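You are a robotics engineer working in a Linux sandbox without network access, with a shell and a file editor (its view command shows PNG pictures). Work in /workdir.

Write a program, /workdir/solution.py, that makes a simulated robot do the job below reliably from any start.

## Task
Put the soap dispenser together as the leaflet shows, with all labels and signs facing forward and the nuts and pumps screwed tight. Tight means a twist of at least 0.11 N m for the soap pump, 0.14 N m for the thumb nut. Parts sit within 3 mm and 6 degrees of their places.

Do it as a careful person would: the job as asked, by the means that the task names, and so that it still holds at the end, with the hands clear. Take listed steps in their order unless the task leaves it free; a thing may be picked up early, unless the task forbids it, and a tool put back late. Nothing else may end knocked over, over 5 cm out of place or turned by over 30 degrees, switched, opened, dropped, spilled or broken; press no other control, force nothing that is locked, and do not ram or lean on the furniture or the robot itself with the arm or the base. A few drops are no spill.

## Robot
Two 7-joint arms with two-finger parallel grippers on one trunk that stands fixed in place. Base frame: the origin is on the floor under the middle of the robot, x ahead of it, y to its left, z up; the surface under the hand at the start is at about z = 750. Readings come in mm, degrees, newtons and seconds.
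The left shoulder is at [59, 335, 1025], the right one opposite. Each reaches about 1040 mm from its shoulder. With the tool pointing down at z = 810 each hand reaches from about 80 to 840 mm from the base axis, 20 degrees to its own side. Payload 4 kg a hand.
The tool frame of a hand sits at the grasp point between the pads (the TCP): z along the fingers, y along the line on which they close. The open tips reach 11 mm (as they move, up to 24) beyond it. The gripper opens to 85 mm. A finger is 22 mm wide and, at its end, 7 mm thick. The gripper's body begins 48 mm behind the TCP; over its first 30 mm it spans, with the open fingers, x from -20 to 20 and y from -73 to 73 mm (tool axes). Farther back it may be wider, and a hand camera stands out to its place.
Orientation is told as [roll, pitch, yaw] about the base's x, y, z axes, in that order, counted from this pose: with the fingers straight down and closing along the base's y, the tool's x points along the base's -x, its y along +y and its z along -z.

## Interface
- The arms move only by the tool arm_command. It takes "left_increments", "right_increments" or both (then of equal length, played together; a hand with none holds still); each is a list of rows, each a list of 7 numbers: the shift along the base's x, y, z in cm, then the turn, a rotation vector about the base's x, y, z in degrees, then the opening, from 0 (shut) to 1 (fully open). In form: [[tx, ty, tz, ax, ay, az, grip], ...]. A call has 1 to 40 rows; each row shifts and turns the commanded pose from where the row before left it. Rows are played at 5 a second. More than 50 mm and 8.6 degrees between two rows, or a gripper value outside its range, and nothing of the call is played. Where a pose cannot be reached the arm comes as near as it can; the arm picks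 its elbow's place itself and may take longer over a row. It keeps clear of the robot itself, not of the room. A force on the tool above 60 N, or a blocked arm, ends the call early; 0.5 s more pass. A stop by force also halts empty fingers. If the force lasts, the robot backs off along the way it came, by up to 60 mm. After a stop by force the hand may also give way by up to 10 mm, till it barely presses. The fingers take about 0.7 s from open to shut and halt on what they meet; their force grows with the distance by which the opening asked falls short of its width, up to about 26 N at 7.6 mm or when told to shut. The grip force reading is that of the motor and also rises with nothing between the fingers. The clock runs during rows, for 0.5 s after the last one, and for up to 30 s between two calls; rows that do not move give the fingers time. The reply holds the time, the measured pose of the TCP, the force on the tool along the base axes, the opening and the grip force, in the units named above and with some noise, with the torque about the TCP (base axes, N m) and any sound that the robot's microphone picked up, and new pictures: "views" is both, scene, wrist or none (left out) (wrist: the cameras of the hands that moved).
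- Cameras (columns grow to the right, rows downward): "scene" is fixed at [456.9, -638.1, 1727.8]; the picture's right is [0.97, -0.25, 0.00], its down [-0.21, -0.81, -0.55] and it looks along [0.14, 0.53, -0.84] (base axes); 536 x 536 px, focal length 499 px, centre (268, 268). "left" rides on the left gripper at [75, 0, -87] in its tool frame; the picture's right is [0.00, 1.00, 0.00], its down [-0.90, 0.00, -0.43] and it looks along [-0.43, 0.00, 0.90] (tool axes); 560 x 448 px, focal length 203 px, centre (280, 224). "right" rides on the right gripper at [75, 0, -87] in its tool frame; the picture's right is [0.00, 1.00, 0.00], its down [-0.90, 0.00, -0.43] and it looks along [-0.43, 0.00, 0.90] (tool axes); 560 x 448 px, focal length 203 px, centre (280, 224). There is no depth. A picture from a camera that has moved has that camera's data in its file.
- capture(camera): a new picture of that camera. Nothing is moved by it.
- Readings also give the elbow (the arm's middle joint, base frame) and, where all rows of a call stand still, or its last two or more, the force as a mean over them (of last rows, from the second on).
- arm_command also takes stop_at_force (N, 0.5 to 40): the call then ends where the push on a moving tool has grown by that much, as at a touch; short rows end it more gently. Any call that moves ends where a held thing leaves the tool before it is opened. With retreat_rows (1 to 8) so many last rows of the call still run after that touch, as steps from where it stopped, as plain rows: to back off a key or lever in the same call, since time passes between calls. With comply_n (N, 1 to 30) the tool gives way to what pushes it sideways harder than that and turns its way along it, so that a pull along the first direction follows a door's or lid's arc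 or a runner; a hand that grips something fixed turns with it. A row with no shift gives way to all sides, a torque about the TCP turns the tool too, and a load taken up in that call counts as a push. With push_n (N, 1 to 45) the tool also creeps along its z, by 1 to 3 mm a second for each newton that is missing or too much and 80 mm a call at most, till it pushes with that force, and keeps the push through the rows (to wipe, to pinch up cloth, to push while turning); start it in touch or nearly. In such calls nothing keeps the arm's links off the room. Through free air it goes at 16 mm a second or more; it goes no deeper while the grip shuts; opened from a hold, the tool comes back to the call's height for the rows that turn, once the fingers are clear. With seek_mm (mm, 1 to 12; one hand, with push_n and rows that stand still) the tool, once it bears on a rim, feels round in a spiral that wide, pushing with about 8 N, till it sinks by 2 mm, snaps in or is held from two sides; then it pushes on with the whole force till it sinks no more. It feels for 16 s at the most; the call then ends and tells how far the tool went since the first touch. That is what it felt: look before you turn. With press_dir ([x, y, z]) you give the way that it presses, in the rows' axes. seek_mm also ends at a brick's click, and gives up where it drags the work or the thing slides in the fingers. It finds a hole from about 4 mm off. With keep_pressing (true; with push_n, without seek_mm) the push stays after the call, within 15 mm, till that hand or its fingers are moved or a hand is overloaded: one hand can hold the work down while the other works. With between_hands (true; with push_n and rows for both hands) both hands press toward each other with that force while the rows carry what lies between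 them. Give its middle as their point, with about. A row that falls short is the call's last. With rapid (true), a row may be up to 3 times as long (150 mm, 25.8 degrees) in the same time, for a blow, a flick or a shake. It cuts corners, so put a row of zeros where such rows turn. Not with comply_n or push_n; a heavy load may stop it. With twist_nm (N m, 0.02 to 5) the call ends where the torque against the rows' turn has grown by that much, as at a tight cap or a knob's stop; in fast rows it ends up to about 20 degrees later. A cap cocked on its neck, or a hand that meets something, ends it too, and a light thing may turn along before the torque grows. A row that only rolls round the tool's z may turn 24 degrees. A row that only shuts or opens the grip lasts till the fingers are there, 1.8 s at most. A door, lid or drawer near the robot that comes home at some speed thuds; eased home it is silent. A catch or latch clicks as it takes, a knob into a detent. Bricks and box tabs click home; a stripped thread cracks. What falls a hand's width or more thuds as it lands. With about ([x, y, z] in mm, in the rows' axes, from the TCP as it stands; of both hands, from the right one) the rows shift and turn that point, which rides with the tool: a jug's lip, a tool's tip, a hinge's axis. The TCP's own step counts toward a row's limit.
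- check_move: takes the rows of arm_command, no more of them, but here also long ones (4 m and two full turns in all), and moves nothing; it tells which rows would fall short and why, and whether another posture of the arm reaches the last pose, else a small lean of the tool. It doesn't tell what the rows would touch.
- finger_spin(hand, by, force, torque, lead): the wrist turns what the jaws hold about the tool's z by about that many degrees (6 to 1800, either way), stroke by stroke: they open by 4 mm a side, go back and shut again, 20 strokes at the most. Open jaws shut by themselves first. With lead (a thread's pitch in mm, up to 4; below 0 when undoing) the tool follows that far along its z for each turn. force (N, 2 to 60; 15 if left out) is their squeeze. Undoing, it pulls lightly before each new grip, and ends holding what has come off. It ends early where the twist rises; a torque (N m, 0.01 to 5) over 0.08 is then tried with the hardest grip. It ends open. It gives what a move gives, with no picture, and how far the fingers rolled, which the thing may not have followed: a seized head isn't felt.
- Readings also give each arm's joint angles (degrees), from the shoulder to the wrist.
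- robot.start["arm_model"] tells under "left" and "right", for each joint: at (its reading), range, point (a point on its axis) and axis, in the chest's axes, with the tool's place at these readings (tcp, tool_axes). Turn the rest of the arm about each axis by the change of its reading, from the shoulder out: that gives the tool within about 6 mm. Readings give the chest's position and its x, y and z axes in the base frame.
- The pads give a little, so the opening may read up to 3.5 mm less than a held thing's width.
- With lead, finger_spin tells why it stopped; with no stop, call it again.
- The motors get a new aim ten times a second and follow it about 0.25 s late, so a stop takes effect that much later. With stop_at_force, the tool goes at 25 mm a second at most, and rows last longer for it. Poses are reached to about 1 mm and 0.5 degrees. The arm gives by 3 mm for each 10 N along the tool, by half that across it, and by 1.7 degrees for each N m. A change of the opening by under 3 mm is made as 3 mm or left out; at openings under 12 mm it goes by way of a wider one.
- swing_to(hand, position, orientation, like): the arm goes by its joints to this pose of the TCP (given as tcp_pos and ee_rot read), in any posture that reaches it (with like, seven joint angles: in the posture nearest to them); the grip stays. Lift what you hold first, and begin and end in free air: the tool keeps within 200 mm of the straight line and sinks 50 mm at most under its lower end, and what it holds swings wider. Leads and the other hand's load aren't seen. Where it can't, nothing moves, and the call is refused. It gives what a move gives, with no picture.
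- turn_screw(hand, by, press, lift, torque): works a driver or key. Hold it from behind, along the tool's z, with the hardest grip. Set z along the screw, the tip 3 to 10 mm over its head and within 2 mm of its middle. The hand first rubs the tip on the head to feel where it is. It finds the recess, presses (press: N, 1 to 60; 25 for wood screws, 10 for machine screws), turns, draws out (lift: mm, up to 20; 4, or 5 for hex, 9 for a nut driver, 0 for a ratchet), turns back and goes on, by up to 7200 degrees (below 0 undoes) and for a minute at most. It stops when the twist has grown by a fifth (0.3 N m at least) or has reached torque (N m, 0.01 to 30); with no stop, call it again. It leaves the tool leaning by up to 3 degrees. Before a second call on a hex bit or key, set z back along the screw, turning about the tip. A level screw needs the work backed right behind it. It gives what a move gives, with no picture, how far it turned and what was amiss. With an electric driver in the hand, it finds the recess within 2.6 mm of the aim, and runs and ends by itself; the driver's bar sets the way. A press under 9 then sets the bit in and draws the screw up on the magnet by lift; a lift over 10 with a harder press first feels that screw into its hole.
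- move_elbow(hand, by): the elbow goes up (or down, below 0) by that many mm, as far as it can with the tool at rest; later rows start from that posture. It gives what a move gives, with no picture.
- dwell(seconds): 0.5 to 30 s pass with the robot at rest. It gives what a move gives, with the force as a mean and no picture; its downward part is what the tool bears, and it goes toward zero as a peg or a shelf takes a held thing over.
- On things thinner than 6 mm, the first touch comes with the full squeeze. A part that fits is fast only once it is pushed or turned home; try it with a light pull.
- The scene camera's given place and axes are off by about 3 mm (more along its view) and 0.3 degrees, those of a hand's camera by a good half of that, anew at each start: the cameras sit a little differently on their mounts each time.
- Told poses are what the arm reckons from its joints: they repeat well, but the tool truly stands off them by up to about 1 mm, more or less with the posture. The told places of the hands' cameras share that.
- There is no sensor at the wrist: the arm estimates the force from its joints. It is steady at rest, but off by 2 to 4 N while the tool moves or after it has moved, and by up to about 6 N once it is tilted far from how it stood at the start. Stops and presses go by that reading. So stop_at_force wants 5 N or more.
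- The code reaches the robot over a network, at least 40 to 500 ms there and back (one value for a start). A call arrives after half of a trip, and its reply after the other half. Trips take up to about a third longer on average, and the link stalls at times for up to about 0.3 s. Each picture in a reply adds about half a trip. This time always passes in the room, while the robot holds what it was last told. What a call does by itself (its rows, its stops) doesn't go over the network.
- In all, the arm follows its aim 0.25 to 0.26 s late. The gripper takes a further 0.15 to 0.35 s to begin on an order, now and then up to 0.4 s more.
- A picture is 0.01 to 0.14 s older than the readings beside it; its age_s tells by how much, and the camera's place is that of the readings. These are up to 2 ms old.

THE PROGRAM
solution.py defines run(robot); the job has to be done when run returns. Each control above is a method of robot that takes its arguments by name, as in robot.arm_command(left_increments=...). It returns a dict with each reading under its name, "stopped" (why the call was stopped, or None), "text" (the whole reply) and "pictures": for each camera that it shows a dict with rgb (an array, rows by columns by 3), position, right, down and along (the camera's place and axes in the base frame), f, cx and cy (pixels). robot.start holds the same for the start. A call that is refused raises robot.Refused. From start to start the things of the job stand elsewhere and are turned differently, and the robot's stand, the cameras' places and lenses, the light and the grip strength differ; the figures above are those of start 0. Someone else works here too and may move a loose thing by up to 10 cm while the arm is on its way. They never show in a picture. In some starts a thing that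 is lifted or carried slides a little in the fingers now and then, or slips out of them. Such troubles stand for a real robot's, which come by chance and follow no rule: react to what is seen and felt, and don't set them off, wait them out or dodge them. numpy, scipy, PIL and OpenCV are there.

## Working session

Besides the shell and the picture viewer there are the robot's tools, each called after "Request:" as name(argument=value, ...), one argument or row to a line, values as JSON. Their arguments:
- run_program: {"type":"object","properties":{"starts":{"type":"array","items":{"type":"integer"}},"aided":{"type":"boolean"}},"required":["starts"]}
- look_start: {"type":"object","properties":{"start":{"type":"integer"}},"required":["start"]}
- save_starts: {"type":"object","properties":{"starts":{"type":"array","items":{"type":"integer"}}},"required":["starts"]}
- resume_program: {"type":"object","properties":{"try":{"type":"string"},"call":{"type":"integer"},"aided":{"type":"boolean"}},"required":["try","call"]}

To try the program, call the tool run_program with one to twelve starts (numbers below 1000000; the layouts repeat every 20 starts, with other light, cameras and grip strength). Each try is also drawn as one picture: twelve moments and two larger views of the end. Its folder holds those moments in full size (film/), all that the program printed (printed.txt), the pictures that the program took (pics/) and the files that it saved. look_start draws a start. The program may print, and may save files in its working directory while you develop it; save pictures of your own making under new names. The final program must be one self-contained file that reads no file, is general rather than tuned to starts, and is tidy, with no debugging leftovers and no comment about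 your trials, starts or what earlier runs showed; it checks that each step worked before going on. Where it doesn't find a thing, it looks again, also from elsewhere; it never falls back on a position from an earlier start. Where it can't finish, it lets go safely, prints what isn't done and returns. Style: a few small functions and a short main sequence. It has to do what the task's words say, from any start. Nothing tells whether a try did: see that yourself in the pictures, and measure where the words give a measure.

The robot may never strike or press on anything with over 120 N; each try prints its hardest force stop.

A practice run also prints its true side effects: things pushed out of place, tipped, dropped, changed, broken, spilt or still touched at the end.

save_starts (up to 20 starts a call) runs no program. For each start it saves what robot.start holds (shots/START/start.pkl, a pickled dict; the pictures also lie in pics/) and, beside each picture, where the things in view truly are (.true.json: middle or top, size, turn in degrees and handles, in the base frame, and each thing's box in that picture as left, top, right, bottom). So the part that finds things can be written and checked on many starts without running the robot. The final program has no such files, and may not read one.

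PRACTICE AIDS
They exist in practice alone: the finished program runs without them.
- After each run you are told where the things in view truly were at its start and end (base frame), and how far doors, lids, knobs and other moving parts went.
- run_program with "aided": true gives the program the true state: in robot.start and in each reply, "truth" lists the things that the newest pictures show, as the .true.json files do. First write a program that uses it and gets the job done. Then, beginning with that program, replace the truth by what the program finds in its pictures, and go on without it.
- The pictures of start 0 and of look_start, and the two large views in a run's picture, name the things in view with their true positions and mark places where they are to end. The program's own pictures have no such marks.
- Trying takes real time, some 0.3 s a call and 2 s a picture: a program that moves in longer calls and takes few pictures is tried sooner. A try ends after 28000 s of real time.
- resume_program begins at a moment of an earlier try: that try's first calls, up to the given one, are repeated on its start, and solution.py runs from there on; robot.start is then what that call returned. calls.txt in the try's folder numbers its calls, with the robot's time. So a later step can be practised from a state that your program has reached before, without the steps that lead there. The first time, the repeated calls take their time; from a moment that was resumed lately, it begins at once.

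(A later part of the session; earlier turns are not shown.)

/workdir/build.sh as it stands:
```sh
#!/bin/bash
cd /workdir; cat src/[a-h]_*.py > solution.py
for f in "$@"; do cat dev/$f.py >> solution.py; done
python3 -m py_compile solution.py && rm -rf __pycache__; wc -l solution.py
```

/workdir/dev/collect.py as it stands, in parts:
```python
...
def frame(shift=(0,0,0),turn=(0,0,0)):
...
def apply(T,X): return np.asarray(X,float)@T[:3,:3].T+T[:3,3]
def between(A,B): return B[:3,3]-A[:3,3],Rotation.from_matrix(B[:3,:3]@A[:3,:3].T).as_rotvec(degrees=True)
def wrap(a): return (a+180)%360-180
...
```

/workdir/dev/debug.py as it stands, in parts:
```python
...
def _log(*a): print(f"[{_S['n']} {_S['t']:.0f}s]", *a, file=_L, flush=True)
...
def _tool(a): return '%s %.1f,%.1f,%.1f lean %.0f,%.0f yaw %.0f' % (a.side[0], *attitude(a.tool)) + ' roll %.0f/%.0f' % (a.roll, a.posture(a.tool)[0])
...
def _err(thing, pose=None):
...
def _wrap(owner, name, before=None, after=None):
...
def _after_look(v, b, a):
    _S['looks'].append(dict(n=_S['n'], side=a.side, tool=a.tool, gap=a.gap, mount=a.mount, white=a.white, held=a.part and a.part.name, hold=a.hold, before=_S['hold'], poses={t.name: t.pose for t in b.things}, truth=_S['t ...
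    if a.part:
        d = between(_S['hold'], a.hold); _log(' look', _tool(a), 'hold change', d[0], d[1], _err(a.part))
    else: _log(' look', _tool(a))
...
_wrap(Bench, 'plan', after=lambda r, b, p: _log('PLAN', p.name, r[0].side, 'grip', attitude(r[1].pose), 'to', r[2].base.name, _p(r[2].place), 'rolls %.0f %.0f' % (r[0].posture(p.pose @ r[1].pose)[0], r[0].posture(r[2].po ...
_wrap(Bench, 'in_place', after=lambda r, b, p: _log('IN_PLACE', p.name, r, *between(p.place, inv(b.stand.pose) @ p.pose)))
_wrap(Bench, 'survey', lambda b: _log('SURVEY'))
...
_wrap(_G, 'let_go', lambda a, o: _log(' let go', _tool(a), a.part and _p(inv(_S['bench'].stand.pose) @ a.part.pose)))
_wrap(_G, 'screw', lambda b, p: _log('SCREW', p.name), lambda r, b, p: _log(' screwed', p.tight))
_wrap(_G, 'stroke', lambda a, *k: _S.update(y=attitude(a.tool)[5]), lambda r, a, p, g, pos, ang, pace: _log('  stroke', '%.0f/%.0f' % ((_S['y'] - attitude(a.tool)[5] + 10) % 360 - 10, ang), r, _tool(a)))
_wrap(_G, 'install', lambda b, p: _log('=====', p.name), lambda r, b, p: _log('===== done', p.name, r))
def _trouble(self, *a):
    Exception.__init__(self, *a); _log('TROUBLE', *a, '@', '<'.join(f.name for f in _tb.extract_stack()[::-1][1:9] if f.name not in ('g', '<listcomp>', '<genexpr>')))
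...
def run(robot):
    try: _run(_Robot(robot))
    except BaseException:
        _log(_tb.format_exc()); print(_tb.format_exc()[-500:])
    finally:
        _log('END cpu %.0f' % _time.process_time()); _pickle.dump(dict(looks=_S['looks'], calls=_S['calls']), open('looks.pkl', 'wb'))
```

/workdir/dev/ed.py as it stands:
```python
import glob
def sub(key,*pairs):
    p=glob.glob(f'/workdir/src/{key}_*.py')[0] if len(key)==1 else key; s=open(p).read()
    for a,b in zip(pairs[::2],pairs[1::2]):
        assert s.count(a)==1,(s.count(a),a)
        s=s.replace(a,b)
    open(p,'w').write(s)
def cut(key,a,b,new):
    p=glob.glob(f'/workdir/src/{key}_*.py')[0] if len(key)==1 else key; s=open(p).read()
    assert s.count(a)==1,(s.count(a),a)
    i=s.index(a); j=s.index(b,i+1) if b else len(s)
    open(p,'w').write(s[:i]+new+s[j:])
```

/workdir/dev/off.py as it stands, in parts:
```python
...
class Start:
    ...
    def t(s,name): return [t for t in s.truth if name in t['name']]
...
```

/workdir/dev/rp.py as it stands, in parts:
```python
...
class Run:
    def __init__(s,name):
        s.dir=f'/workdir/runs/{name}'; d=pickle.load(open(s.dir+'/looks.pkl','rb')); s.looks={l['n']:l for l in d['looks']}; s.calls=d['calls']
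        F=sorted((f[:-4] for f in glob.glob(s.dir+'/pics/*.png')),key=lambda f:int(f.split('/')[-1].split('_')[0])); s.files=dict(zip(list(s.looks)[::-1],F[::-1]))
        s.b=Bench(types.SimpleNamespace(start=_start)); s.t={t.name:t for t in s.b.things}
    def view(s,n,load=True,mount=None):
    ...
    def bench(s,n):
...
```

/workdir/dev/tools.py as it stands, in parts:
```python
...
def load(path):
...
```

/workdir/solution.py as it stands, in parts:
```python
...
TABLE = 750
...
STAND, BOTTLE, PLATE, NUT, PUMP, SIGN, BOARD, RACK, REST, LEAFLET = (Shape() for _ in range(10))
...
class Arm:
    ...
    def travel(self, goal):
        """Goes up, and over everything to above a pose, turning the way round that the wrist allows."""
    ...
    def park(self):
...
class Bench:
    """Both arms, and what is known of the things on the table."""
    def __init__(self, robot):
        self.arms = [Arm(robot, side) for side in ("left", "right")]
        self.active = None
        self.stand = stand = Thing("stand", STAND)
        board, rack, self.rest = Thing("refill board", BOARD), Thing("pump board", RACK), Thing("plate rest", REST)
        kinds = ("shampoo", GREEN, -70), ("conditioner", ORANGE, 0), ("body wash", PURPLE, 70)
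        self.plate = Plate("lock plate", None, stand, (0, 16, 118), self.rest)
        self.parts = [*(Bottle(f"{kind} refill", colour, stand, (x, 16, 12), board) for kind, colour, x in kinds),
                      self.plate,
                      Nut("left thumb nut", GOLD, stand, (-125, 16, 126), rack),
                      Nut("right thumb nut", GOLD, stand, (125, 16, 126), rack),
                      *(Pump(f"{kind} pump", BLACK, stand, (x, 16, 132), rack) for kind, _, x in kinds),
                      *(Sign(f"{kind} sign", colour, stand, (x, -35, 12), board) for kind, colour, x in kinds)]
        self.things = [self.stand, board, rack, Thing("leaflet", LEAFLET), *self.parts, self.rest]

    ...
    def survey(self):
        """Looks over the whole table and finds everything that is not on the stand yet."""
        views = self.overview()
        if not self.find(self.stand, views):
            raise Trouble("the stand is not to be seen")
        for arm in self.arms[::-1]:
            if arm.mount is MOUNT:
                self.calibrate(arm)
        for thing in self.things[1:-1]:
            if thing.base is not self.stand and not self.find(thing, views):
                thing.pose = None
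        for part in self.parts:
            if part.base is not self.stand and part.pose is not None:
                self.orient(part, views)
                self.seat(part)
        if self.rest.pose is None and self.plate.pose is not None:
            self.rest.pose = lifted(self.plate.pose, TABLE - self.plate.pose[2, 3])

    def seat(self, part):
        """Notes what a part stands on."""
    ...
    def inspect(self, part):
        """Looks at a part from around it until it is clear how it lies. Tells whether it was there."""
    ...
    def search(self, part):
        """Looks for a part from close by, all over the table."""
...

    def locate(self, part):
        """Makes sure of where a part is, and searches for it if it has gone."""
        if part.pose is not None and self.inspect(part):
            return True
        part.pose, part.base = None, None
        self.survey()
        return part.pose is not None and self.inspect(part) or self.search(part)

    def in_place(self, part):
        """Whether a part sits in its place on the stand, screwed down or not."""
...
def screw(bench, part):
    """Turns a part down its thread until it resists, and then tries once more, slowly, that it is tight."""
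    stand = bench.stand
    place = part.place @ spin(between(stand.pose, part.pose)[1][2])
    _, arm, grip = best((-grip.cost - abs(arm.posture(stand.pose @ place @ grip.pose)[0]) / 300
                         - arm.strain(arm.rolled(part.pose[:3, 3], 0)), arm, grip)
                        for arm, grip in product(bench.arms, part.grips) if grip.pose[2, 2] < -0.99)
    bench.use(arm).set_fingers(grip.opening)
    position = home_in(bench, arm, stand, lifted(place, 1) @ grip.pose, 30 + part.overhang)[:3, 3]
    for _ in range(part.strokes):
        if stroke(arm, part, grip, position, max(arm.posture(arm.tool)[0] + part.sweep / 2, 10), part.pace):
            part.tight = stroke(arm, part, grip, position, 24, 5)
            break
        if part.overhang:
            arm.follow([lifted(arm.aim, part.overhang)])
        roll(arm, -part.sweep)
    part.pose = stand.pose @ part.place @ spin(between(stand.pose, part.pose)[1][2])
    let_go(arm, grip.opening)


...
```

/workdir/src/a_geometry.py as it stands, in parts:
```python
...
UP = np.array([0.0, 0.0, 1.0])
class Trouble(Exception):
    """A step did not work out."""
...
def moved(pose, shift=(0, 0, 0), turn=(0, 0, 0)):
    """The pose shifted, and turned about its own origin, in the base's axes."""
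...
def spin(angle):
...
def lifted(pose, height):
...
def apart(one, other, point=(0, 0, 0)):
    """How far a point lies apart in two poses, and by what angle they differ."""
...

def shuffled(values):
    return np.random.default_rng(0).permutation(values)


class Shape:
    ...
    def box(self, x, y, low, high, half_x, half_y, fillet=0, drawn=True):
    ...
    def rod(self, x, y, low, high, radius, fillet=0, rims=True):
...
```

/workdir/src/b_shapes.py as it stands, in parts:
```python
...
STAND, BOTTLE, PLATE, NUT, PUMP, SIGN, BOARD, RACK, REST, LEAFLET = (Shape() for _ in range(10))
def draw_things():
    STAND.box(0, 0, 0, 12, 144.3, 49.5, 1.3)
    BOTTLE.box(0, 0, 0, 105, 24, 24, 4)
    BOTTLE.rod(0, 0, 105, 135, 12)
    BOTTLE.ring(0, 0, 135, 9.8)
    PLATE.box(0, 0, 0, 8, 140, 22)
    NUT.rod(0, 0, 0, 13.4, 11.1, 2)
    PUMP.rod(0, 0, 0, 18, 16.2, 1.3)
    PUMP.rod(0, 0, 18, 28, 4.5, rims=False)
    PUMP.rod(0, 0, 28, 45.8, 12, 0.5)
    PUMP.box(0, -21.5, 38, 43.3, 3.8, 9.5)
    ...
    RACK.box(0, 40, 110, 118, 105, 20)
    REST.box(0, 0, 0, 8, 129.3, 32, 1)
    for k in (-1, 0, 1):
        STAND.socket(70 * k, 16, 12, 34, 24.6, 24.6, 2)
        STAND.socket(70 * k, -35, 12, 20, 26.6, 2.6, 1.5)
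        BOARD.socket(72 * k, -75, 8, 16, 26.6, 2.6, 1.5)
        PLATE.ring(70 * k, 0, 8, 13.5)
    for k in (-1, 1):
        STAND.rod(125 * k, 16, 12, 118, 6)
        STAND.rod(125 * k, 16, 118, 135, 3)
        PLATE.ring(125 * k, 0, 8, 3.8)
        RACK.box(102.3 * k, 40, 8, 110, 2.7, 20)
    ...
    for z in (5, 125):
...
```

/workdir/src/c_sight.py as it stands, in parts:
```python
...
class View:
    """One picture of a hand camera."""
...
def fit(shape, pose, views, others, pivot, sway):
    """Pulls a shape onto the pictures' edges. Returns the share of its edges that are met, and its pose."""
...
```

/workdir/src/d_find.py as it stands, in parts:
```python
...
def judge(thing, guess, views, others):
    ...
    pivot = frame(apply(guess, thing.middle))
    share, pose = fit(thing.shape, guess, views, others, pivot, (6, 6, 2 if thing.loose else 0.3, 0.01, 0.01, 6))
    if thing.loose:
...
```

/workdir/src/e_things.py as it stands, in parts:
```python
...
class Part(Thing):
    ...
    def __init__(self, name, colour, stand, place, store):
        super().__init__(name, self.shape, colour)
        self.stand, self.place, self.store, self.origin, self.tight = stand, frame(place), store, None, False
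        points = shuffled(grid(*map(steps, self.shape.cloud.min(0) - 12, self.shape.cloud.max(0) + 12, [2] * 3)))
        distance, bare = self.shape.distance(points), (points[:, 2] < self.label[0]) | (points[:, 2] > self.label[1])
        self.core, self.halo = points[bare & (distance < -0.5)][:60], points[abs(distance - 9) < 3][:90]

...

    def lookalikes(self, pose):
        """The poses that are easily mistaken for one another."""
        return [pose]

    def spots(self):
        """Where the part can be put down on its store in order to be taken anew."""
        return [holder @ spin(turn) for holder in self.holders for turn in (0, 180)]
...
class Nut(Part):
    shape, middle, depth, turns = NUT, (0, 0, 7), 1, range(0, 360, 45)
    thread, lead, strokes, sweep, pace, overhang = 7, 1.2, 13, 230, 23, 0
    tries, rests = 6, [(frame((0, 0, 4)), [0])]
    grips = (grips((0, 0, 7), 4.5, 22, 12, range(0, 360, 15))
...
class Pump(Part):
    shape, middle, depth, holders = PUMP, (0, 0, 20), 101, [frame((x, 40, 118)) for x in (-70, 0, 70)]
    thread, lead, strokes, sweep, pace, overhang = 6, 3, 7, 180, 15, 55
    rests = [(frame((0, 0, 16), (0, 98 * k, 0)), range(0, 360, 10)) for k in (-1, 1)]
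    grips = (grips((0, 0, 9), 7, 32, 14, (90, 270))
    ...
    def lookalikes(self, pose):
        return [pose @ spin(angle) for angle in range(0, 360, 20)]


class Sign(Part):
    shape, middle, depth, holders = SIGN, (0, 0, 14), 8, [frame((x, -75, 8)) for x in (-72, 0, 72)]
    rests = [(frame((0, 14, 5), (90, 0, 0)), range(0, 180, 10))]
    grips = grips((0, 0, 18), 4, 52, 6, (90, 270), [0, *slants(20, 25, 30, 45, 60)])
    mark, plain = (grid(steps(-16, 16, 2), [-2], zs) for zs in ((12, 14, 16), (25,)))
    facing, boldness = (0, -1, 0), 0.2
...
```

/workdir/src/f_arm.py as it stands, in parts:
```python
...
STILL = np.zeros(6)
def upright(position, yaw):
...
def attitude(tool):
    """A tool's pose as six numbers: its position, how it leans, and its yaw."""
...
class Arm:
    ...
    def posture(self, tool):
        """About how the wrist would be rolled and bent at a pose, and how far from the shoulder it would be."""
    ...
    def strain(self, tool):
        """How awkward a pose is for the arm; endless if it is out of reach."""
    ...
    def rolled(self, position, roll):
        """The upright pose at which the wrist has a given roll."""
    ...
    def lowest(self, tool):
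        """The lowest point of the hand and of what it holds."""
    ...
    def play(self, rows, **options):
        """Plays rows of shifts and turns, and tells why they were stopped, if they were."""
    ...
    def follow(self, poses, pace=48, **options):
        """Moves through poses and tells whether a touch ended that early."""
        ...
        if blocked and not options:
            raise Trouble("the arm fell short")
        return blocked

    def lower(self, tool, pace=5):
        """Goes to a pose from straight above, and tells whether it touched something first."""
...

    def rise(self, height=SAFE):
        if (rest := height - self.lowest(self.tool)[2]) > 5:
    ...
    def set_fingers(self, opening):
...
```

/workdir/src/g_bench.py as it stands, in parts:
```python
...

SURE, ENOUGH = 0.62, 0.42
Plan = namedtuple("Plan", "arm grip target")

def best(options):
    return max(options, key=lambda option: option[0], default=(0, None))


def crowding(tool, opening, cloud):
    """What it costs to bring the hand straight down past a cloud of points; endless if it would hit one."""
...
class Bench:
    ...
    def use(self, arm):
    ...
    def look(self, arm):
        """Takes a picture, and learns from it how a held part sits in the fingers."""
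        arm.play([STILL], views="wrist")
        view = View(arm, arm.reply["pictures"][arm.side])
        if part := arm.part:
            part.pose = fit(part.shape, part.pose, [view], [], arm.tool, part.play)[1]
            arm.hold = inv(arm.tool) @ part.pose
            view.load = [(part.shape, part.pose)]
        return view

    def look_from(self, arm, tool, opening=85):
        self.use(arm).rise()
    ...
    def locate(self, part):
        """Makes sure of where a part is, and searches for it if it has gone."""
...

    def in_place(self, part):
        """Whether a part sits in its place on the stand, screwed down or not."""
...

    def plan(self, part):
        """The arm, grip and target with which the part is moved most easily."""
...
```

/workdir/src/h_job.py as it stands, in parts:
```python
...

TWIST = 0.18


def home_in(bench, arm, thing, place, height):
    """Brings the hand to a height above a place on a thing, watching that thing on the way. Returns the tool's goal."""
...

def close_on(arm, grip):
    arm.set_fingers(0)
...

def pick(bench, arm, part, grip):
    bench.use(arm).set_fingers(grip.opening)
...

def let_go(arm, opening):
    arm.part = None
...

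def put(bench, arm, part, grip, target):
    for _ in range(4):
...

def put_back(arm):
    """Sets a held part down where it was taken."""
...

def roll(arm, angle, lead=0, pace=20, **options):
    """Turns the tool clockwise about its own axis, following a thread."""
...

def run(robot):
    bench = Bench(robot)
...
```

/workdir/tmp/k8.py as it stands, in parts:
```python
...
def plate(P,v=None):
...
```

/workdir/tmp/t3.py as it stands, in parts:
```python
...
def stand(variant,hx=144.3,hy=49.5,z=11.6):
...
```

```bash
cd /workdir; cat > tmp/e.py <<'E'
import sys; sys.path.insert(0,'dev')
from ed import *
sub('b','''    STAND.box(0, 0, 0, 12, 144.3, 49.5, 1.3)
''','''    STAND.box(0, 0, 0, 11.6, 144.1, 49.3, drawn=False)
''','''        STAND.rod(125 * k, 16, 12, 118, 6)
''','''        STAND.line((-142, 49.3 * k, 11.6), (142, 49.3 * k, 11.6))
        STAND.line((144.1 * k, -47, 11.6), (144.1 * k, 47, 11.6))
        STAND.rod(125 * k, 16, 12, 118, 6)
''')
sub('d','(6, 6, 2 if thing.loose else 0.3, 0.01, 0.01, 6)','(6, 6, 2 if thing.loose else 0.001, 0.001, 0.001, 6)')
sub('e','points[bare & (distance < -0.5)][:60]','points[bare & (abs(distance + 2) < 1.5)][:60]')
sub('f','''            raise Trouble("the arm fell short")
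        return blocked
''','''            raise Trouble("the arm fell short")
        self.aim = moved(self.aim, *(0.3 * miss for miss in between(self.aim, self.tool)))
        return blocked
''')
E
python3 tmp/e.py; cat > tmp/t5.py <<'E'
import sys; sys.path.insert(0,'/workdir/dev')
from rp import *
for name in ('0','1','3','5','13','7'):
    R=Run('020_start'+name); prev=None; out=[]
    for n,l in R.looks.items():
        if not l['held']: prev=None; continue
        if prev is None: prev=l['before']; k=0
        k+=1
        if k>2 or n>700 or (name=='7' and n>150): continue
        v=R.view(n,False); part=R.t[l['held']]; pose=l['tool']@prev
        a,b=(fit(part.shape,pose,[v],[],l['tool'],s) for s in ((.2,.2,.2,.01,.01,.01),part.play))
        d=between(inv(l['tool'])@pose,inv(l['tool'])@b[1])
        line='%s %d %-9s %.2f %.2f %s %s'%(name,n,l['held'][-9:],a[0],b[0],d[0].round(1),d[1].round(1))
        for sh,tu in (((0,0,2),0),((0,0,0),3)):
            g=l['tool']@frame(sh,(0,tu,0))@prev
            a,b=(fit(part.shape,g,[v],[],l['tool'],s) for s in ((.2,.2,.2,.01,.01,.01),part.play))
            line+=' | %.2f %.2f e%.1f'%(a[0],b[0],apart(b[1],pose)[0])
        print(line)
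E
OMP_NUM_THREADS=1 python3 tmp/t5.py | sort -k3,4 -s | cut -c1-130
```

```text
0 81 er refill 0.80 0.86 [ 0.  -0.4 -0.7] [ 0.2 -0.  -0.4] | 0.63 0.86 e0.5 | 0.40 0.86 e0.8
0 84 er refill 0.82 0.88 [ 0.1 -0.2 -0.9] [ 0.1 -0.1 -0.5] | 0.62 0.86 e0.5 | 0.48 0.70 e5.6
1 85 er refill 0.84 0.88 [-0.3 -0.9 -0. ] [ 0.2 -0.1  0.3] | 0.69 0.87 e1.2 | 0.48 0.88 e0.9
1 88 er refill 0.86 0.89 [-0.2 -0.6  0.3] [ 0.1 -0.   0.5] | 0.71 0.88 e1.1 | 0.57 0.66 e6.0
3 84 er refill 0.79 0.86 [-0.2 -0.9  0.1] [ 0.4 -0.   0.3] | 0.62 0.86 e1.1 | 0.34 0.86 e0.9
3 87 er refill 0.77 0.75 [ 1.1  0.  -0.1] [ 0.   0.4 -2.4] | 0.61 0.73 e1.5 | 0.55 0.67 e6.5
5 77 er refill 0.89 0.89 [-0.3  0.1 -0.1] [-0.1 -0.1 -0.2] | 0.69 0.88 e0.5 | 0.35 0.89 e0.3
5 80 er refill 0.90 0.90 [-0.3  0.1 -0.1] [-0.1 -0.1 -0. ] | 0.68 0.90 e0.4 | 0.53 0.71 e4.0
13 79 er refill 0.68 0.73 [ 1.   0.8 -0.2] [-0.3  0.3 -1.8] | 0.49 0.71 e1.6 | 0.44 0.73 e1.3
13 82 er refill 0.69 0.72 [ 1.   0.8 -0.1] [-0.3  0.3 -1.2] | 0.52 0.71 e1.4 | 0.47 0.63 e5.5
0 497 mpoo pump 0.48 0.60 [-0.5  0.1  0.6] [-0.3 -1.1  0.1] | 0.43 0.62 e2.0 | 0.34 0.60 e0.9
0 500 mpoo pump 0.56 0.62 [-0.3  0.   0.4] [-0.3 -1.   0.3] | 0.47 0.61 e1.6 | 0.41 0.63 e0.5
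3 528 mpoo pump 0.63 0.63 [-0.3 -0.   0.1] [ 0.2 -0.5 -1.3] | 0.42 0.64 e1.5 | 0.49 0.63 e0.4
3 531 mpoo pump 0.68 0.70 [-0.2  0.  -0.2] [ 0.1 -0.7 -0.9] | 0.47 0.70 e1.5 | 0.53 0.58 e1.7
5 426 mpoo pump 0.70 0.75 [-0.6 -0.1  0.5] [ 0.  -0.8 -0.2] | 0.55 0.73 e1.3 | 0.56 0.73 e0.7
5 429 mpoo pump 0.71 0.77 [-0.6  0.   0.7] [ 0.1 -0.6 -0.4] | 0.54 0.78 e1.5 | 0.55 0.76 e0.9
13 447 mpoo pump 0.64 0.67 [-0.5  0.   0.7] [0.1 0.2 0.8] | 0.49 0.68 e2.0 | 0.50 0.67 e1.1
13 450 mpoo pump 0.61 0.62 [-0.3 -0.   0.3] [-0.   0.1  0.4] | 0.46 0.62 e1.9 | 0.50 0.62 e0.4
0 142 ock plate 0.71 0.78 [-0.7  0.   0.6] [-0.   0.1  0. ] | 0.57 0.77 e1.0 | 0.46 0.75 e0.4
0 145 ock plate 0.69 0.73 [-0.7  0.   0.6] [-0.  0. -0.] | 0.55 0.73 e1.0 | 0.41 0.73 e0.9
1 161 ock plate 0.74 0.77 [-0.4 -0.   0.6] [-0.   0.2 -0. ] | 0.61 0.78 e0.9 | 0.50 0.78 e0.8
1 164 ock plate 0.68 0.75 [-0.4 -0.1  0.8] [ 0.1 -0.5 -0.1] | 0.64 0.75 e1.1 | 0.57 0.73 e0.7
3 150 ock plate 0.79 0.81 [-0.3 -0.   0.3] [-0.  0.  0.] | 0.67 0.80 e0.6 | 0.53 0.75 e0.8
3 153 ock plate 0.72 0.74 [-0.4 -0.   0.3] [0. 0. 0.] | 0.57 0.74 e0.8 | 0.49 0.75 e0.9
5 144 ock plate 0.80 0.79 [-0.6  0.   0.2] [-0.   0.2  0. ] | 0.61 0.79 e0.6 | 0.48 0.77 e0.8
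5 147 ock plate 0.75 0.79 [-0.6 -0.   0.2] [0.  0.1 0. ] | 0.61 0.80 e0.7 | 0.46 0.76 e0.8
13 153 ock plate 0.73 0.72 [ 0.1 -0.   0. ] [ 0.1 -0.1  0.1] | 0.49 0.70 e0.8 | 0.32 0.74 e0.2
13 156 ock plate 0.72 0.73 [-1.   0.   0.7] [-0.   0.1 -0. ] | 0.51 0.74 e1.3 | 0.35 0.73 e0.2
13 555 oner pump 0.53 0.60 [-0.  -0.  -0.6] [0.  0.4 3.3] | 0.40 0.55 e1.6 | 0.44 0.60 e0.6
13 558 oner pump 0.58 0.65 [-0.  -0.  -0.5] [0.  0.5 2.8] | 0.41 0.60 e1.2 | 0.48 0.64 e0.5
0 46 oo refill 0.73 0.77 [ 0.2 -0.1 -0.1] [0.1 0.2 0.3] | 0.58 0.76 e0.6 | 0.32 0.77 e0.2
0 49 oo refill 0.79 0.81 [ 0.1 -0.  -0. ] [0.1 0.2 0.3] | 0.61 0.80 e0.5 | 0.51 0.58 e6.1
1 46 oo refill 0.81 0.87 [-0.  -1.  -0.5] [ 0.3 -0.1 -0. ] | 0.65 0.86 e1.0 | 0.42 0.87 e1.1
1 49 oo refill 0.86 0.89 [ 0.2 -0.7 -0.4] [ 0.2  0.  -0.3] | 0.68 0.87 e0.8 | 0.57 0.65 e6.7
3 49 oo refill 0.79 0.83 [-0.3 -0.7  0.6] [ 0.3 -0.1  0.7] | 0.67 0.84 e1.4 | 0.32 0.84 e1.0
3 52 oo refill 0.76 0.79 [-0.  -0.3  0.6] [0.1 0.  0.4] | 0.64 0.79 e1.1 | 0.44 0.63 e9.2
5 48 oo refill 0.88 0.90 [-0.1  0.3 -0.3] [-0.2  0.  -0.1] | 0.68 0.89 e0.3 | 0.34 0.90 e0.4
5 51 oo refill 0.90 0.91 [-0.   0.3 -0. ] [-0.2  0.1 -0.1] | 0.70 0.91 e0.5 | 0.44 0.60 e5.9
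13 48 oo refill 0.72 0.91 [ 0.4 -0.3 -0.9] [ 0.2  0.1 -1.3] | 0.61 0.90 e0.7 | 0.40 0.91 e1.1
13 51 oo refill 0.64 0.70 [ 2.7 -0.9 -0.5] [0.4 1.2 0.6] | 0.49 0.67 e3.5 | 0.53 0.69 e3.4
7 46 oo refill 0.78 0.78 [0.5 1.2 0.1] [-0.5  0.3 -2.4] | 0.59 0.77 e1.4 | 0.52 0.77 e1.3
7 49 oo refill 0.64 0.75 [ 4.3  2.5 -0.2] [-1.1  1.9 -1.7] | 0.49 0.74 e5.0 | 0.50 0.61 e7.0
7 94 oo refill 0.75 0.73 [ 0.4  0.7 -0.6] [-0.2  0.2 -3.6] | 0.50 0.72 e0.9 | 0.49 0.70 e1.0
7 97 oo refill 0.65 0.72 [ 3.6  2.1 -0.9] [-0.8  1.4 -2.9] | 0.43 0.68 e5.7 | 0.48 0.68 e5.7
7 142 oo refill 0.74 0.73 [ 0.5  0.3 -0.8] [-0.2  0.1 -3.3] | 0.51 0.70 e0.7 | 0.49 0.73 e1.0
7 145 oo refill 0.64 0.69 [ 3.7  1.5 -0.8] [-0.7  1.4 -2.5] | 0.44 0.64 e4.1 | 0.45 0.59 e5.9
0 112 sh refill 0.89 0.90 [-0.2  0.3 -0.1] [ 0.  -0.   0.9] | 0.66 0.89 e0.4 | 0.43 0.90 e0.4
0 115 sh refill 0.83 0.85 [ 0.1  0.4 -0.4] [-0.   0.   0.8] | 0.60 0.84 e0.3 | 0.58 0.70 e5.5
1 122 sh refill 0.85 0.89 [-0.1 -0.5 -0.8] [ 0.  -0.2  0.2] | 0.66 0.86 e0.6 | 0.36 0.88 e0.9
1 125 sh refill 0.84 0.86 [ 0.  -0.3 -0.6] [-0.  -0.1  0.4] | 0.69 0.84 e0.3 | 0.54 0.66 e6.7
3 119 sh refill 0.74 0.80 [ 0.6 -0.4 -0.6] [0.  0.2 0.2] | 0.59 0.78 e0.7 | 0.33 0.80 e1.0
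3 122 sh refill 0.75 0.81 [ 0.5 -0.5 -0.7] [-0.   0.1  0.3] | 0.57 0.79 e0.8 | 0.46 0.59 e5.6
5 106 sh refill 0.87 0.89 [ 0.1  0.5 -0.4] [-0.1  0.1 -0.3] | 0.69 0.88 e0.5 | 0.35 0.89 e0.6
5 109 sh refill 0.62 0.71 [0.3 0.1 1.8] [ 0.  -0.4 -0.7] | 0.68 0.86 e3.9 | 0.45 0.52 e7.0
13 122 sh refill 0.69 0.77 [ 0.3  0.8 -0.5] [-0.1  0.1 -0.4] | 0.55 0.72 e0.9 | 0.31 0.44 e7.9
13 125 sh refill 0.41 0.59 [ 0.4  0.3 -0.7] [ 0.   0.2 -5.9] | 0.27 0.56 e0.9 | 0.34 0.53 e6.8
0 172 thumb nut 0.71 0.74 [0.3 0.1 0. ] [-0.1  0.   0. ] | 0.50 0.71 e1.8 | 0.46 0.74 e0.7
0 175 thumb nut 0.77 0.78 [ 0.3  0.  -0. ] [-0.  -0.1  0. ] | 0.51 0.76 e1.8 | 0.49 0.76 e0.7
0 319 thumb nut 0.73 0.74 [ 0.1  0.1 -0.2] [-0.1 -0.1 -0. ] | 0.26 0.65 e1.8 | 0.23 0.72 e0.4
0 325 thumb nut 0.63 0.65 [ 0.1  0.1 -0.2] [-0.1 -0.1 -0. ] | 0.26 0.58 e1.8 | 0.21 0.64 e0.4
0 347 thumb nut 0.71 0.76 [-0.1  0.  -0.4] [-0.  -0.2 -0. ] | 0.14 0.62 e1.7 | 0.16 0.75 e0.5
0 350 thumb nut 0.59 0.64 [-0.3  0.  -0.2] [-0.  -0.3 -0. ] | 0.07 0.56 e2.1 | 0.10 0.63 e0.3
1 213 thumb nut 0.78 0.77 [ 0.1 -0.   0.1] [ 0.  -0.1  0. ] | 0.34 0.76 e1.7 | 0.47 0.77 e0.4
1 216 thumb nut 0.72 0.73 [0.1 0.  0. ] [-0.  -0.1 -0. ] | 0.33 0.69 e1.7 | 0.44 0.73 e0.4
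1 457 thumb nut 0.52 0.74 [ 0.7 -0.   0.1] [0.  0.7 0. ] | 0.65 0.74 e1.8 | 0.70 0.75 e1.1
1 460 thumb nut 0.54 0.71 [0.7 0.  0.2] [-0.   0.5  0. ] | 0.65 0.73 e1.7 | 0.66 0.71 e1.0
1 504 thumb nut 0.73 0.77 [ 0.3  0.1 -0.1] [-0.1 -0.1  0. ] | 0.39 0.71 e1.8 | 0.36 0.75 e0.7
1 507 thumb nut 0.70 0.71 [ 0.1  0.1 -0. ] [-0.  -0.2  0. ] | 0.37 0.68 e1.9 | 0.29 0.69 e0.6
1 552 thumb nut 0.76 0.79 [ 0.3  0.1 -0.1] [-0.1  0.   0. ] | 0.43 0.75 e1.8 | 0.40 0.78 e0.7
1 555 thumb nut 0.74 0.76 [ 0.3 -0.1 -0. ] [ 0.1  0.  -0. ] | 0.46 0.72 e1.7 | 0.35 0.75 e0.6
1 600 thumb nut 0.79 0.79 [ 0.2 -0.  -0.1] [ 0.   0.1 -0. ] | 0.40 0.75 e1.8 | 0.34 0.78 e0.7
1 603 thumb nut 0.79 0.80 [ 0.2 -0.1 -0.1] [ 0.1 -0.1 -0. ] | 0.46 0.75 e1.6 | 0.33 0.79 e0.6
1 648 thumb nut 0.72 0.74 [-0.1  0.   0.1] [-0.  -0.1  0. ] | 0.34 0.74 e2.0 | 0.28 0.73 e0.4
1 651 thumb nut 0.62 0.62 [-0. -0. -0.] [ 0.  0. -0.] | 0.31 0.62 e2.1 | 0.21 0.62 e0.4
1 696 thumb nut 0.76 0.76 [ 0.  0. -0.] [-0.  -0.3  0. ] | 0.36 0.73 e1.9 | 0.33 0.75 e0.5
1 699 thumb nut 0.75 0.75 [ 0. -0.  0.] [ 0.  -0.3 -0. ] | 0.39 0.71 e1.8 | 0.32 0.74 e0.4
3 202 thumb nut 0.72 0.75 [-0.1 -0.1 -0.2] [0.  0.1 0. ] | 0.28 0.68 e1.6 | 0.29 0.74 e0.1
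3 205 thumb nut 0.65 0.68 [-0.2 -0.1 -0.2] [0.  0.1 0. ] | 0.26 0.61 e1.7 | 0.20 0.68 e0.1
3 412 thumb nut 0.71 0.73 [-0.2  0.  -0.1] [ 0.  -0.7 -0. ] | 0.39 0.69 e2.1 | 0.29 0.71 e0.4
3 415 thumb nut 0.75 0.77 [-0.1  0.  -0.2] [-0.  -0.5  0. ] | 0.49 0.72 e2.0 | 0.40 0.73 e0.4
5 180 thumb nut 0.78 0.81 [0.3 0.  0. ] [-0.  -0.1  0. ] | 0.46 0.79 e1.7 | 0.44 0.80 e0.7
5 183 thumb nut 0.76 0.80 [ 0.4  0.  -0.1] [ 0.  -0.2 -0. ] | 0.47 0.76 e1.6 | 0.45 0.78 e0.8
5 254 thumb nut 0.53 0.72 [0.1 0.1 0.1] [-0.1 -2.6  0. ] | 0.47 0.68 e2.2 | 0.48 0.61 e0.5
5 257 thumb nut 0.53 0.71 [ 0.2 -0.   0. ] [ 0.  -1.9 -0. ] | 0.43 0.65 e2.1 | 0.42 0.62 e0.6
13 185 thumb nut 0.39 0.60 [0.4 0.1 0.6] [-0.1 -0.5 -0. ] | 0.55 0.66 e2.1 | 0.47 0.55 e0.9
13 188 thumb nut 0.47 0.56 [0.4 0.  0.2] [-0.   0.1  0. ] | 0.41 0.54 e2.0 | 0.41 0.53 e0.7
13 324 thumb nut 0.78 0.80 [ 0.   0.  -0.2] [-0.  -0.5  0. ] | 0.33 0.74 e1.8 | 0.23 0.79 e0.6
13 327 thumb nut 0.72 0.72 [-0.   0.1 -0.1] [-0.1 -0.6  0. ] | 0.35 0.67 e1.8 | 0.27 0.70 e0.4
```

```bash
cd /workdir; cat > tmp/e.py <<'E'
import sys; sys.path.insert(0,'dev')
from ed import *
sub('e','''self.stand, self.place, self.store, self.origin, self.tight = stand, frame(place), store, None, False''',
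'''self.stand, self.place, self.store, self.origin = stand, frame(place), store, None
        self.stop, self.tightened = None, False''',
'''    def lookalikes(self, pose):
        """The poses''','''    def offset(self):
        """How far the part is shifted and turned from its place, in the stand's axes."""
        return between(self.place, inv(self.stand.pose) @ self.pose)

    def in_place(self):
        """Whether the part sits in its place, screwed down or not."""
        shift, turn = self.offset()
        yaw = 0 if self.thread else min(abs(wrap(turn[2] - allowed)) for allowed in self.turns)
        return norm(shift[:2]) < 2.5 and -2.5 < shift[2] < self.thread + 2.5 and self.pose[2, 2] > 0.995 and yaw < 20

    def lookalikes(self, pose):
        """The poses''',
'''    thread, lead, strokes, sweep, pace, overhang = 7, 1.2, 13, 230, 23, 0
''','''    thread, lead, sweep, overhang, excess, doubt = 6.5, 1, 230, 0, 400, 500
''',
'''    def spots(self):
        return [frame((x, -65, 8))''','''    def angle_left(self):
        return 360 * self.offset()[0][2] / self.lead

    def spots(self):
        return [frame((x, -65, 8))''',
'''    thread, lead, strokes, sweep, pace, overhang = 6, 3, 7, 180, 15, 55
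''','''    thread, lead, sweep, overhang, excess, doubt = 6, 3, 190, 55, 35, 15
''',
'''        return [pose @ spin(angle) for angle in range(0, 360, 20)]
''','''        return [pose @ spin(angle) for angle in range(0, 360, 20)]

    def angle_left(self):
        """The thread has whole turns, so the height tells how many are left and the spout tells the rest."""
        shift, turn = self.offset()
        rest = 0 if self.stop is None else turn[2] - self.stop
        return rest + 360 * round(shift[2] / self.lead - rest / 360)
''')
sub('f','''    def rise(self''','''    def feel(self):
        """Presses down lightly and feels around for an opening."""
        self.play([STILL] * 2, push_n=8, seek_mm=5, press_dir=[0, 0, -1])
        self.aim = self.tool

    def check_hold(self, view):
        """Learns how the held part sits in the fingers, if a picture shows that it has slid."""
        part, tool = self.part, self.tool
        share = fit(part.shape, part.pose, [view], [], tool, (0.2, 0.2, 0.2, 0.01, 0.01, 0.01))[0]
        for drop, tilt in product((0, 3, 6, 10), (0, -3, 3, -7, 7)) if share < 0.6 else ():
            guess = lifted(tool @ frame(turn=(0, tilt, 0)) @ self.hold, -drop)
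            more, pose = fit(part.shape, guess, [view], [], tool, part.play)
            if more > share + (0.03 if part.pose is not None and drop + abs(tilt) else 0.08):
                share, part.pose = more, pose
        self.hold = inv(tool) @ part.pose
        view.load = [(part.shape, part.pose)]

    def rise(self''')
cut('f','''        for drop, tilt in product''','''        self.hold = inv(tool) @ part.pose''','''        options = [(share + 0.08, part.pose)]
        for drop, tilt in product((0, 3, 6, 10), (0, -3, 3, -7, 7)) if share < 0.6 else ():
            guess = lifted(tool @ frame(turn=(0, tilt, 0)) @ self.hold, -drop)
            share, pose = fit(part.shape, guess, [view], [], tool, part.play)
            options.append((share - 0.006 * (drop + abs(tilt)), pose))
        part.pose = best(options)[1]
''')
cut('g','''def best(options)''','''def crowding''','')
sub('a','''def shuffled(values):''','''def best(options):
    return max(options, key=lambda option: option[0], default=(0, None))


def shuffled(values):''')
cut('g','''        """Takes a picture, and learns''','''    def look_from''','''        arm.play([STILL], views="wrist")
        view = View(arm, arm.reply["pictures"][arm.side])
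        if arm.part:
            arm.check_hold(view)
        return view

''')
cut('g','''    def in_place(self, part)''','''    def plan(''','')
sub('g','SURE, ENOUGH = 0.62, 0.42','SURE, ENOUGH = 0.55, 0.42')
cut('h','TWIST = 0.18','def home_in','')
cut('h','def pick(','def let_go','''def approach(bench, arm, part, grip):
    """Brings the open hand closely over a part. Returns the tool's goal."""
    bench.use(arm).set_fingers(grip.opening)
    top = apply(part.pose, part.shape.cloud)[:, 2].max()
    return home_in(bench, arm, part, grip.pose, top + 15 - arm.lowest(part.pose @ grip.pose)[2])


def grasp(arm, goal, grip):
    if arm.lower(goal) and arm.tool[2, 3] > goal[2, 3] + 2.5:
        raise Trouble("the fingers met something")
    arm.set_fingers(0)
    if abs(arm.gap - grip.width) > 3.5:
        arm.set_fingers(grip.opening)
        raise Trouble("the fingers did not close on it")


def pick(bench, arm, part, grip):
    grasp(arm, approach(bench, arm, part, grip), grip)
    arm.hold = inv(arm.tool) @ part.pose
    arm.hold[1, 3] = inv(grip.pose)[1, 3]
    arm.part, arm.width, part.origin, part.base = part, arm.gap, part.pose, None
    arm.follow([lifted(arm.aim, part.depth + 6)], 8)


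''')
cut('h','def close_on','def approach','')
cut('h','def put(','def put_back','''def insert(arm, goal):
    """Lowers the held part to its goal, feeling for the way in where it catches. Tells whether it got there."""
    for _ in range(3):
        arm.lower(lifted(goal, -7), 2.5)
        if (height := arm.tool[2, 3]) < goal[2, 3] + 2:
            return True
        arm.feel()
        goal = moved(arm.tool, (goal[2, 3] - arm.tool[2, 3]) * UP)
        if arm.tool[2, 3] > height - 1.5:
            return False


def put(bench, arm, part, grip, target):
    for _ in range(3):
        if insert(arm, home_in(bench, arm, target.base, target.place, part.depth + 12)):
            part.base, part.stop, part.tightened = target.base, None, False
            return let_go(arm, grip.opening)
    raise Trouble("it does not go in")


''')
cut('h','def roll(','def run(','''def roll(arm, angle, lead=0):
    """Turns the tool clockwise about its own axis, following a thread."""
    count, axis = int(abs(angle) / 22) + 1, arm.aim[:3, 2]
    if arm.play([np.r_[axis * lead / 360, axis] * angle / count] * count + [STILL]):
        raise Trouble("the turn was stopped")


def screw(bench, part):
    """Turns a part down its thread stroke by stroke, and on until the fingers slip on it."""
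    angle, yaw = max(part.angle_left(), 0), part.offset()[1][2]
    _, arm, grip = best((-abs(arm.posture(part.pose @ grip.pose)[0]) / 300 - arm.strain(arm.rolled(part.pose[:3, 3], 0)), arm, grip)
                        for arm, grip in product(bench.arms, part.grips) if not grip.cost)
    position = approach(bench, arm, part, grip)[:3, 3]
    position[2] = apply(bench.stand.pose @ part.place, grip.pose[:3, 3])[2] + 1
    part.stop, angle = yaw - angle, angle + part.excess
    part.pose = bench.stand.pose @ part.place @ spin(part.stop)
    while angle > 0:
        grasp(arm, upright(position, attitude(arm.aim)[5]), grip)
        stroke = min(angle, max(arm.posture(arm.tool)[0] + part.sweep / 2, 10))
        roll(arm, stroke, part.lead)
        arm.set_fingers(grip.opening)
        if (angle := angle - stroke) > 0:
            arm.follow([lifted(arm.aim, part.overhang)])
            roll(arm, -part.sweep if part.overhang else -min(part.sweep, angle))
    part.tightened = True
    let_go(arm, grip.opening)


def install(bench, part):
    for _ in range(8):
        try:
            if not bench.locate(part):
                return False
            if not part.in_place():
                arm, grip, target = bench.plan(part)
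                pick(bench, arm, part, grip)
                put(bench, arm, part, grip, target)
            elif part.thread and not (part.tightened and abs(part.angle_left()) < part.doubt):
                screw(bench, part)
            else:
                return True
        except Trouble as trouble:
            print(f"{part.name}: {trouble}")
            for arm in bench.arms:
                if arm.part:
                    put_back(arm)
                arm.rise()


''')
E
python3 tmp/e.py; sed -n '/^def screw/,/^def install/p' src/h_job.py
```

```text
def screw(bench, part):
    """Turns a part down its thread stroke by stroke, and on until the fingers slip on it."""
    angle, yaw = max(part.angle_left(), 0), part.offset()[1][2]
    _, arm, grip = best((-abs(arm.posture(part.pose @ grip.pose)[0]) / 300 - arm.strain(arm.rolled(part.pose[:3, 3], 0)), arm, grip)
                        for arm, grip in product(bench.arms, part.grips) if not grip.cost)
    position = approach(bench, arm, part, grip)[:3, 3]
    position[2] = apply(bench.stand.pose @ part.place, grip.pose[:3, 3])[2] + 1
    part.stop, angle = yaw - angle, angle + part.excess
    part.pose = bench.stand.pose @ part.place @ spin(part.stop)
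    while angle > 0:
        grasp(arm, upright(position, attitude(arm.aim)[5]), grip)
        stroke = min(angle, max(arm.posture(arm.tool)[0] + part.sweep / 2, 10))
        roll(arm, stroke, part.lead)
        arm.set_fingers(grip.opening)
        if (angle := angle - stroke) > 0:
            arm.follow([lifted(arm.aim, part.overhang)])
            roll(arm, -part.sweep if part.overhang else -min(part.sweep, angle))
    part.tightened = True
    let_go(arm, grip.opening)


def install(bench, part):
```

```bash
cd /workdir; cat > tmp/e.py <<'E'
import sys; sys.path.insert(0,'dev')
from ed import *
sub('e','6, 3, 190, 55, 35, 15','6, 3, 180, 55, 35, 15')
sub('h','roll(arm, -part.sweep if part.overhang else -min(part.sweep, angle))','roll(arm, -part.sweep)')
cut('h','def put_back','def roll(','''def recover(arm):
    """Sets a held part down where it was taken, or else just lets go, and clears off."""
    if arm.part:
        goal = arm.part.origin @ inv(arm.hold)
        arm.travel(goal)
        arm.lower(lifted(goal, -10))
    if arm.opening == 0:
        let_go(arm, min(arm.gap + 12, 85))
    arm.rise()


''')
cut('h','def install(',None,'''def advance(bench, part):
    """Looks how far a part has got and does the next thing for it. Tells whether it was finished already."""
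    bench.locate(part)
    if not part.in_place():
        arm, grip, target = bench.plan(part)
        pick(bench, arm, part, grip)
        put(bench, arm, part, grip, target)
    elif part.thread and not (part.tightened and abs(part.angle_left()) < part.doubt):
        screw(bench, part)
    else:
        return True


def persist(bench, name, step, attempts):
    """Repeats a step until it reports success, and clears off after each trouble."""
    for _ in range(attempts):
        try:
            for arm in bench.arms:
                recover(arm)
            if step():
                return True
        except (Trouble, bench.refused) as trouble:
            print(f"{name}: {trouble}")
    return False


def run(robot):
    bench = Bench(robot)
    waiting = list(bench.parts)
    if persist(bench, "survey", bench.survey, 2):
        while waiting and persist(bench, waiting[0].name, partial(advance, bench, waiting[0]), 8):
            waiting.pop(0)
    persist(bench, "parking", lambda: not any(arm.park() for arm in bench.arms), 3)
    print("Not done: " + ", ".join(part.name for part in waiting) if waiting else "The dispenser is complete.")
''')
sub('g','''        self.active = None
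''','''        self.active, self.refused = None, robot.Refused
''','''            self.rest.pose = lifted(self.plate.pose, TABLE - self.plate.pose[2, 3])
''','''            self.rest.pose = lifted(self.plate.pose, TABLE - self.plate.pose[2, 3])
        return True
''')
cut('g','''    def locate(''','''    def plan(''','''    def locate(self, part):
        """Makes sure of where a part is, and searches for it if it has gone."""
        if part.pose is None or not self.inspect(part):
            part.pose, part.base = None, None
            self.survey()
            if not (part.pose is not None and self.inspect(part) or self.search(part)):
                raise Trouble("it is nowhere to be seen")

''')
sub('dev/debug.py',"_wrap(Bench, 'in_place', after=lambda r, b, p: _log('IN_PLACE', p.name, r, *between(p.place, inv(b.stand.pose) @ p.pose)))",
"_wrap(Part, 'in_place', after=lambda r, p: _log('IN_PLACE', p.name, r, *p.offset(), 'left %.0f' % p.angle_left() if p.thread and r else ''))",
"lambda r, b, p: _log(' screwed', p.tight))","lambda r, b, p: _log(' screwed', _tool(b.active)))")
cut('dev/debug.py',"_wrap(_G, 'stroke'","def _trouble","""_wrap(_G, 'persist', lambda b, n, *a: (_log('=====', n), _S.setdefault('marks', {}).update({_S['n']: _state(b, n)})), lambda r, b, n, *a: _log('===== done', n, r))
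_wrap(_G, 'insert', lambda a, g: _log(' insert goal %.1f,%.1f,%.1f' % tuple(g[:3, 3]), 'aim err', *between(a.aim, a.tool)), lambda r, a, g: _log(' inserted', r, *between(g, a.tool)))
def _state(b, name):
    return dict(name=name, arms=[{k: getattr(a, k) for k in ('mount', 'white', 'opening')} for a in b.arms],
                things=[dict({k: v for k, v in vars(t).items() if k in ('pose', 'origin', 'stop', 'tightened')}, base=t.base and t.base.name) for t in b.things])
""")
sub('dev/debug.py',"dict(looks=_S['looks'], calls=_S['calls'])","dict(looks=_S['looks'], calls=_S['calls'], marks=_S.get('marks'))",
"    if a.part:\n        d = between(_S['hold'], a.hold); _log(' look', _tool(a), 'hold change', d[0], d[1], _err(a.part))",
"    if a.part:\n        d = between(_S['hold'], a.hold); _log(' look', _tool(a), *(('HOLD change', *d) if norm(d[0]) > .01 else ()), 'held', _err(a.part))")
sub('dev/rp.py',"Bench(types.SimpleNamespace(start=_start))","Bench(types.SimpleNamespace(start=_start,Refused=KeyError))")
E
python3 tmp/e.py
cat > dev/offset.py <<'E'

_ins = insert; _seen = set()
def insert(arm, goal):
    if arm.part.name not in _seen and arm.part.shape is not PUMP:
        _seen.add(arm.part.name); a = 2.4 * len(_seen); r = {BOTTLE: 3.5, PLATE: 2, NUT: 2.5, SIGN: 2.5}[arm.part.shape]
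        off = r * np.array([np.cos(a), np.sin(a), 0]); _log('OFFSET', off); goal = moved(goal, off)
    return _ins(arm, goal)
E
cat > dev/mkresume.py <<'E'
"""mkresume.py run 'part name' : appends the state at the start of that part to solution.py and prints the call"""
import sys,pickle,base64
m=pickle.load(open(f'/workdir/runs/{sys.argv[1]}/looks.pkl','rb'))['marks']
n,st=[(n,s) for n,s in m.items() if s['name']==sys.argv[2]][0]
open('/workdir/solution.py','a').write(f'''
import base64
_st = _pickle.loads(base64.b64decode({base64.b64encode(pickle.dumps(st))!r})); _S['n'] = {n}
_survey = Bench.survey
def _restore(b):
    Bench.survey = _survey; T = {{t.name: t for t in b.things}}
    for a, s in zip(b.arms, _st['arms']): vars(a).update(s)
    for t, s in zip(b.things, _st['things']): vars(t).update(s); t.base = T.get(s['base'])
    _S['skip'] = [p.name for p in b.parts][:[p.name for p in b.parts].index(_st['name'])]
    return True
Bench.survey = _restore
_persist = persist
def persist(b, name, *a): return name in _S.get('skip', ()) or _persist(b, name, *a)
''')
print('call',n)
E
cat > dev/sum.sh <<'E'
#!/bin/bash
# compact view of a run's log
for d in "$@"; do echo "## $d"; grep -hE "TROUBLE|REFUSED|SURVEY|Error|HOLD|OFFSET|inserted False|done .* False|END|    > |${X:-zzzz}" /workdir/runs/$d/debug.txt | grep -v "changed by as much\|fingers rolled" | cut -c1-${W:-200}; done
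E
./build.sh debug offset; tail -n 22 runs/020_start0/calls.txt | head -5; grep -c . runs/020_start0/calls.txt
```

```text
1191 solution.py
608 1601.5 s arm_command
609 1602.3 s arm_command
610 1607.8 s arm_command
611 1608.6 s arm_command
612 1615.3 s arm_command
629
```

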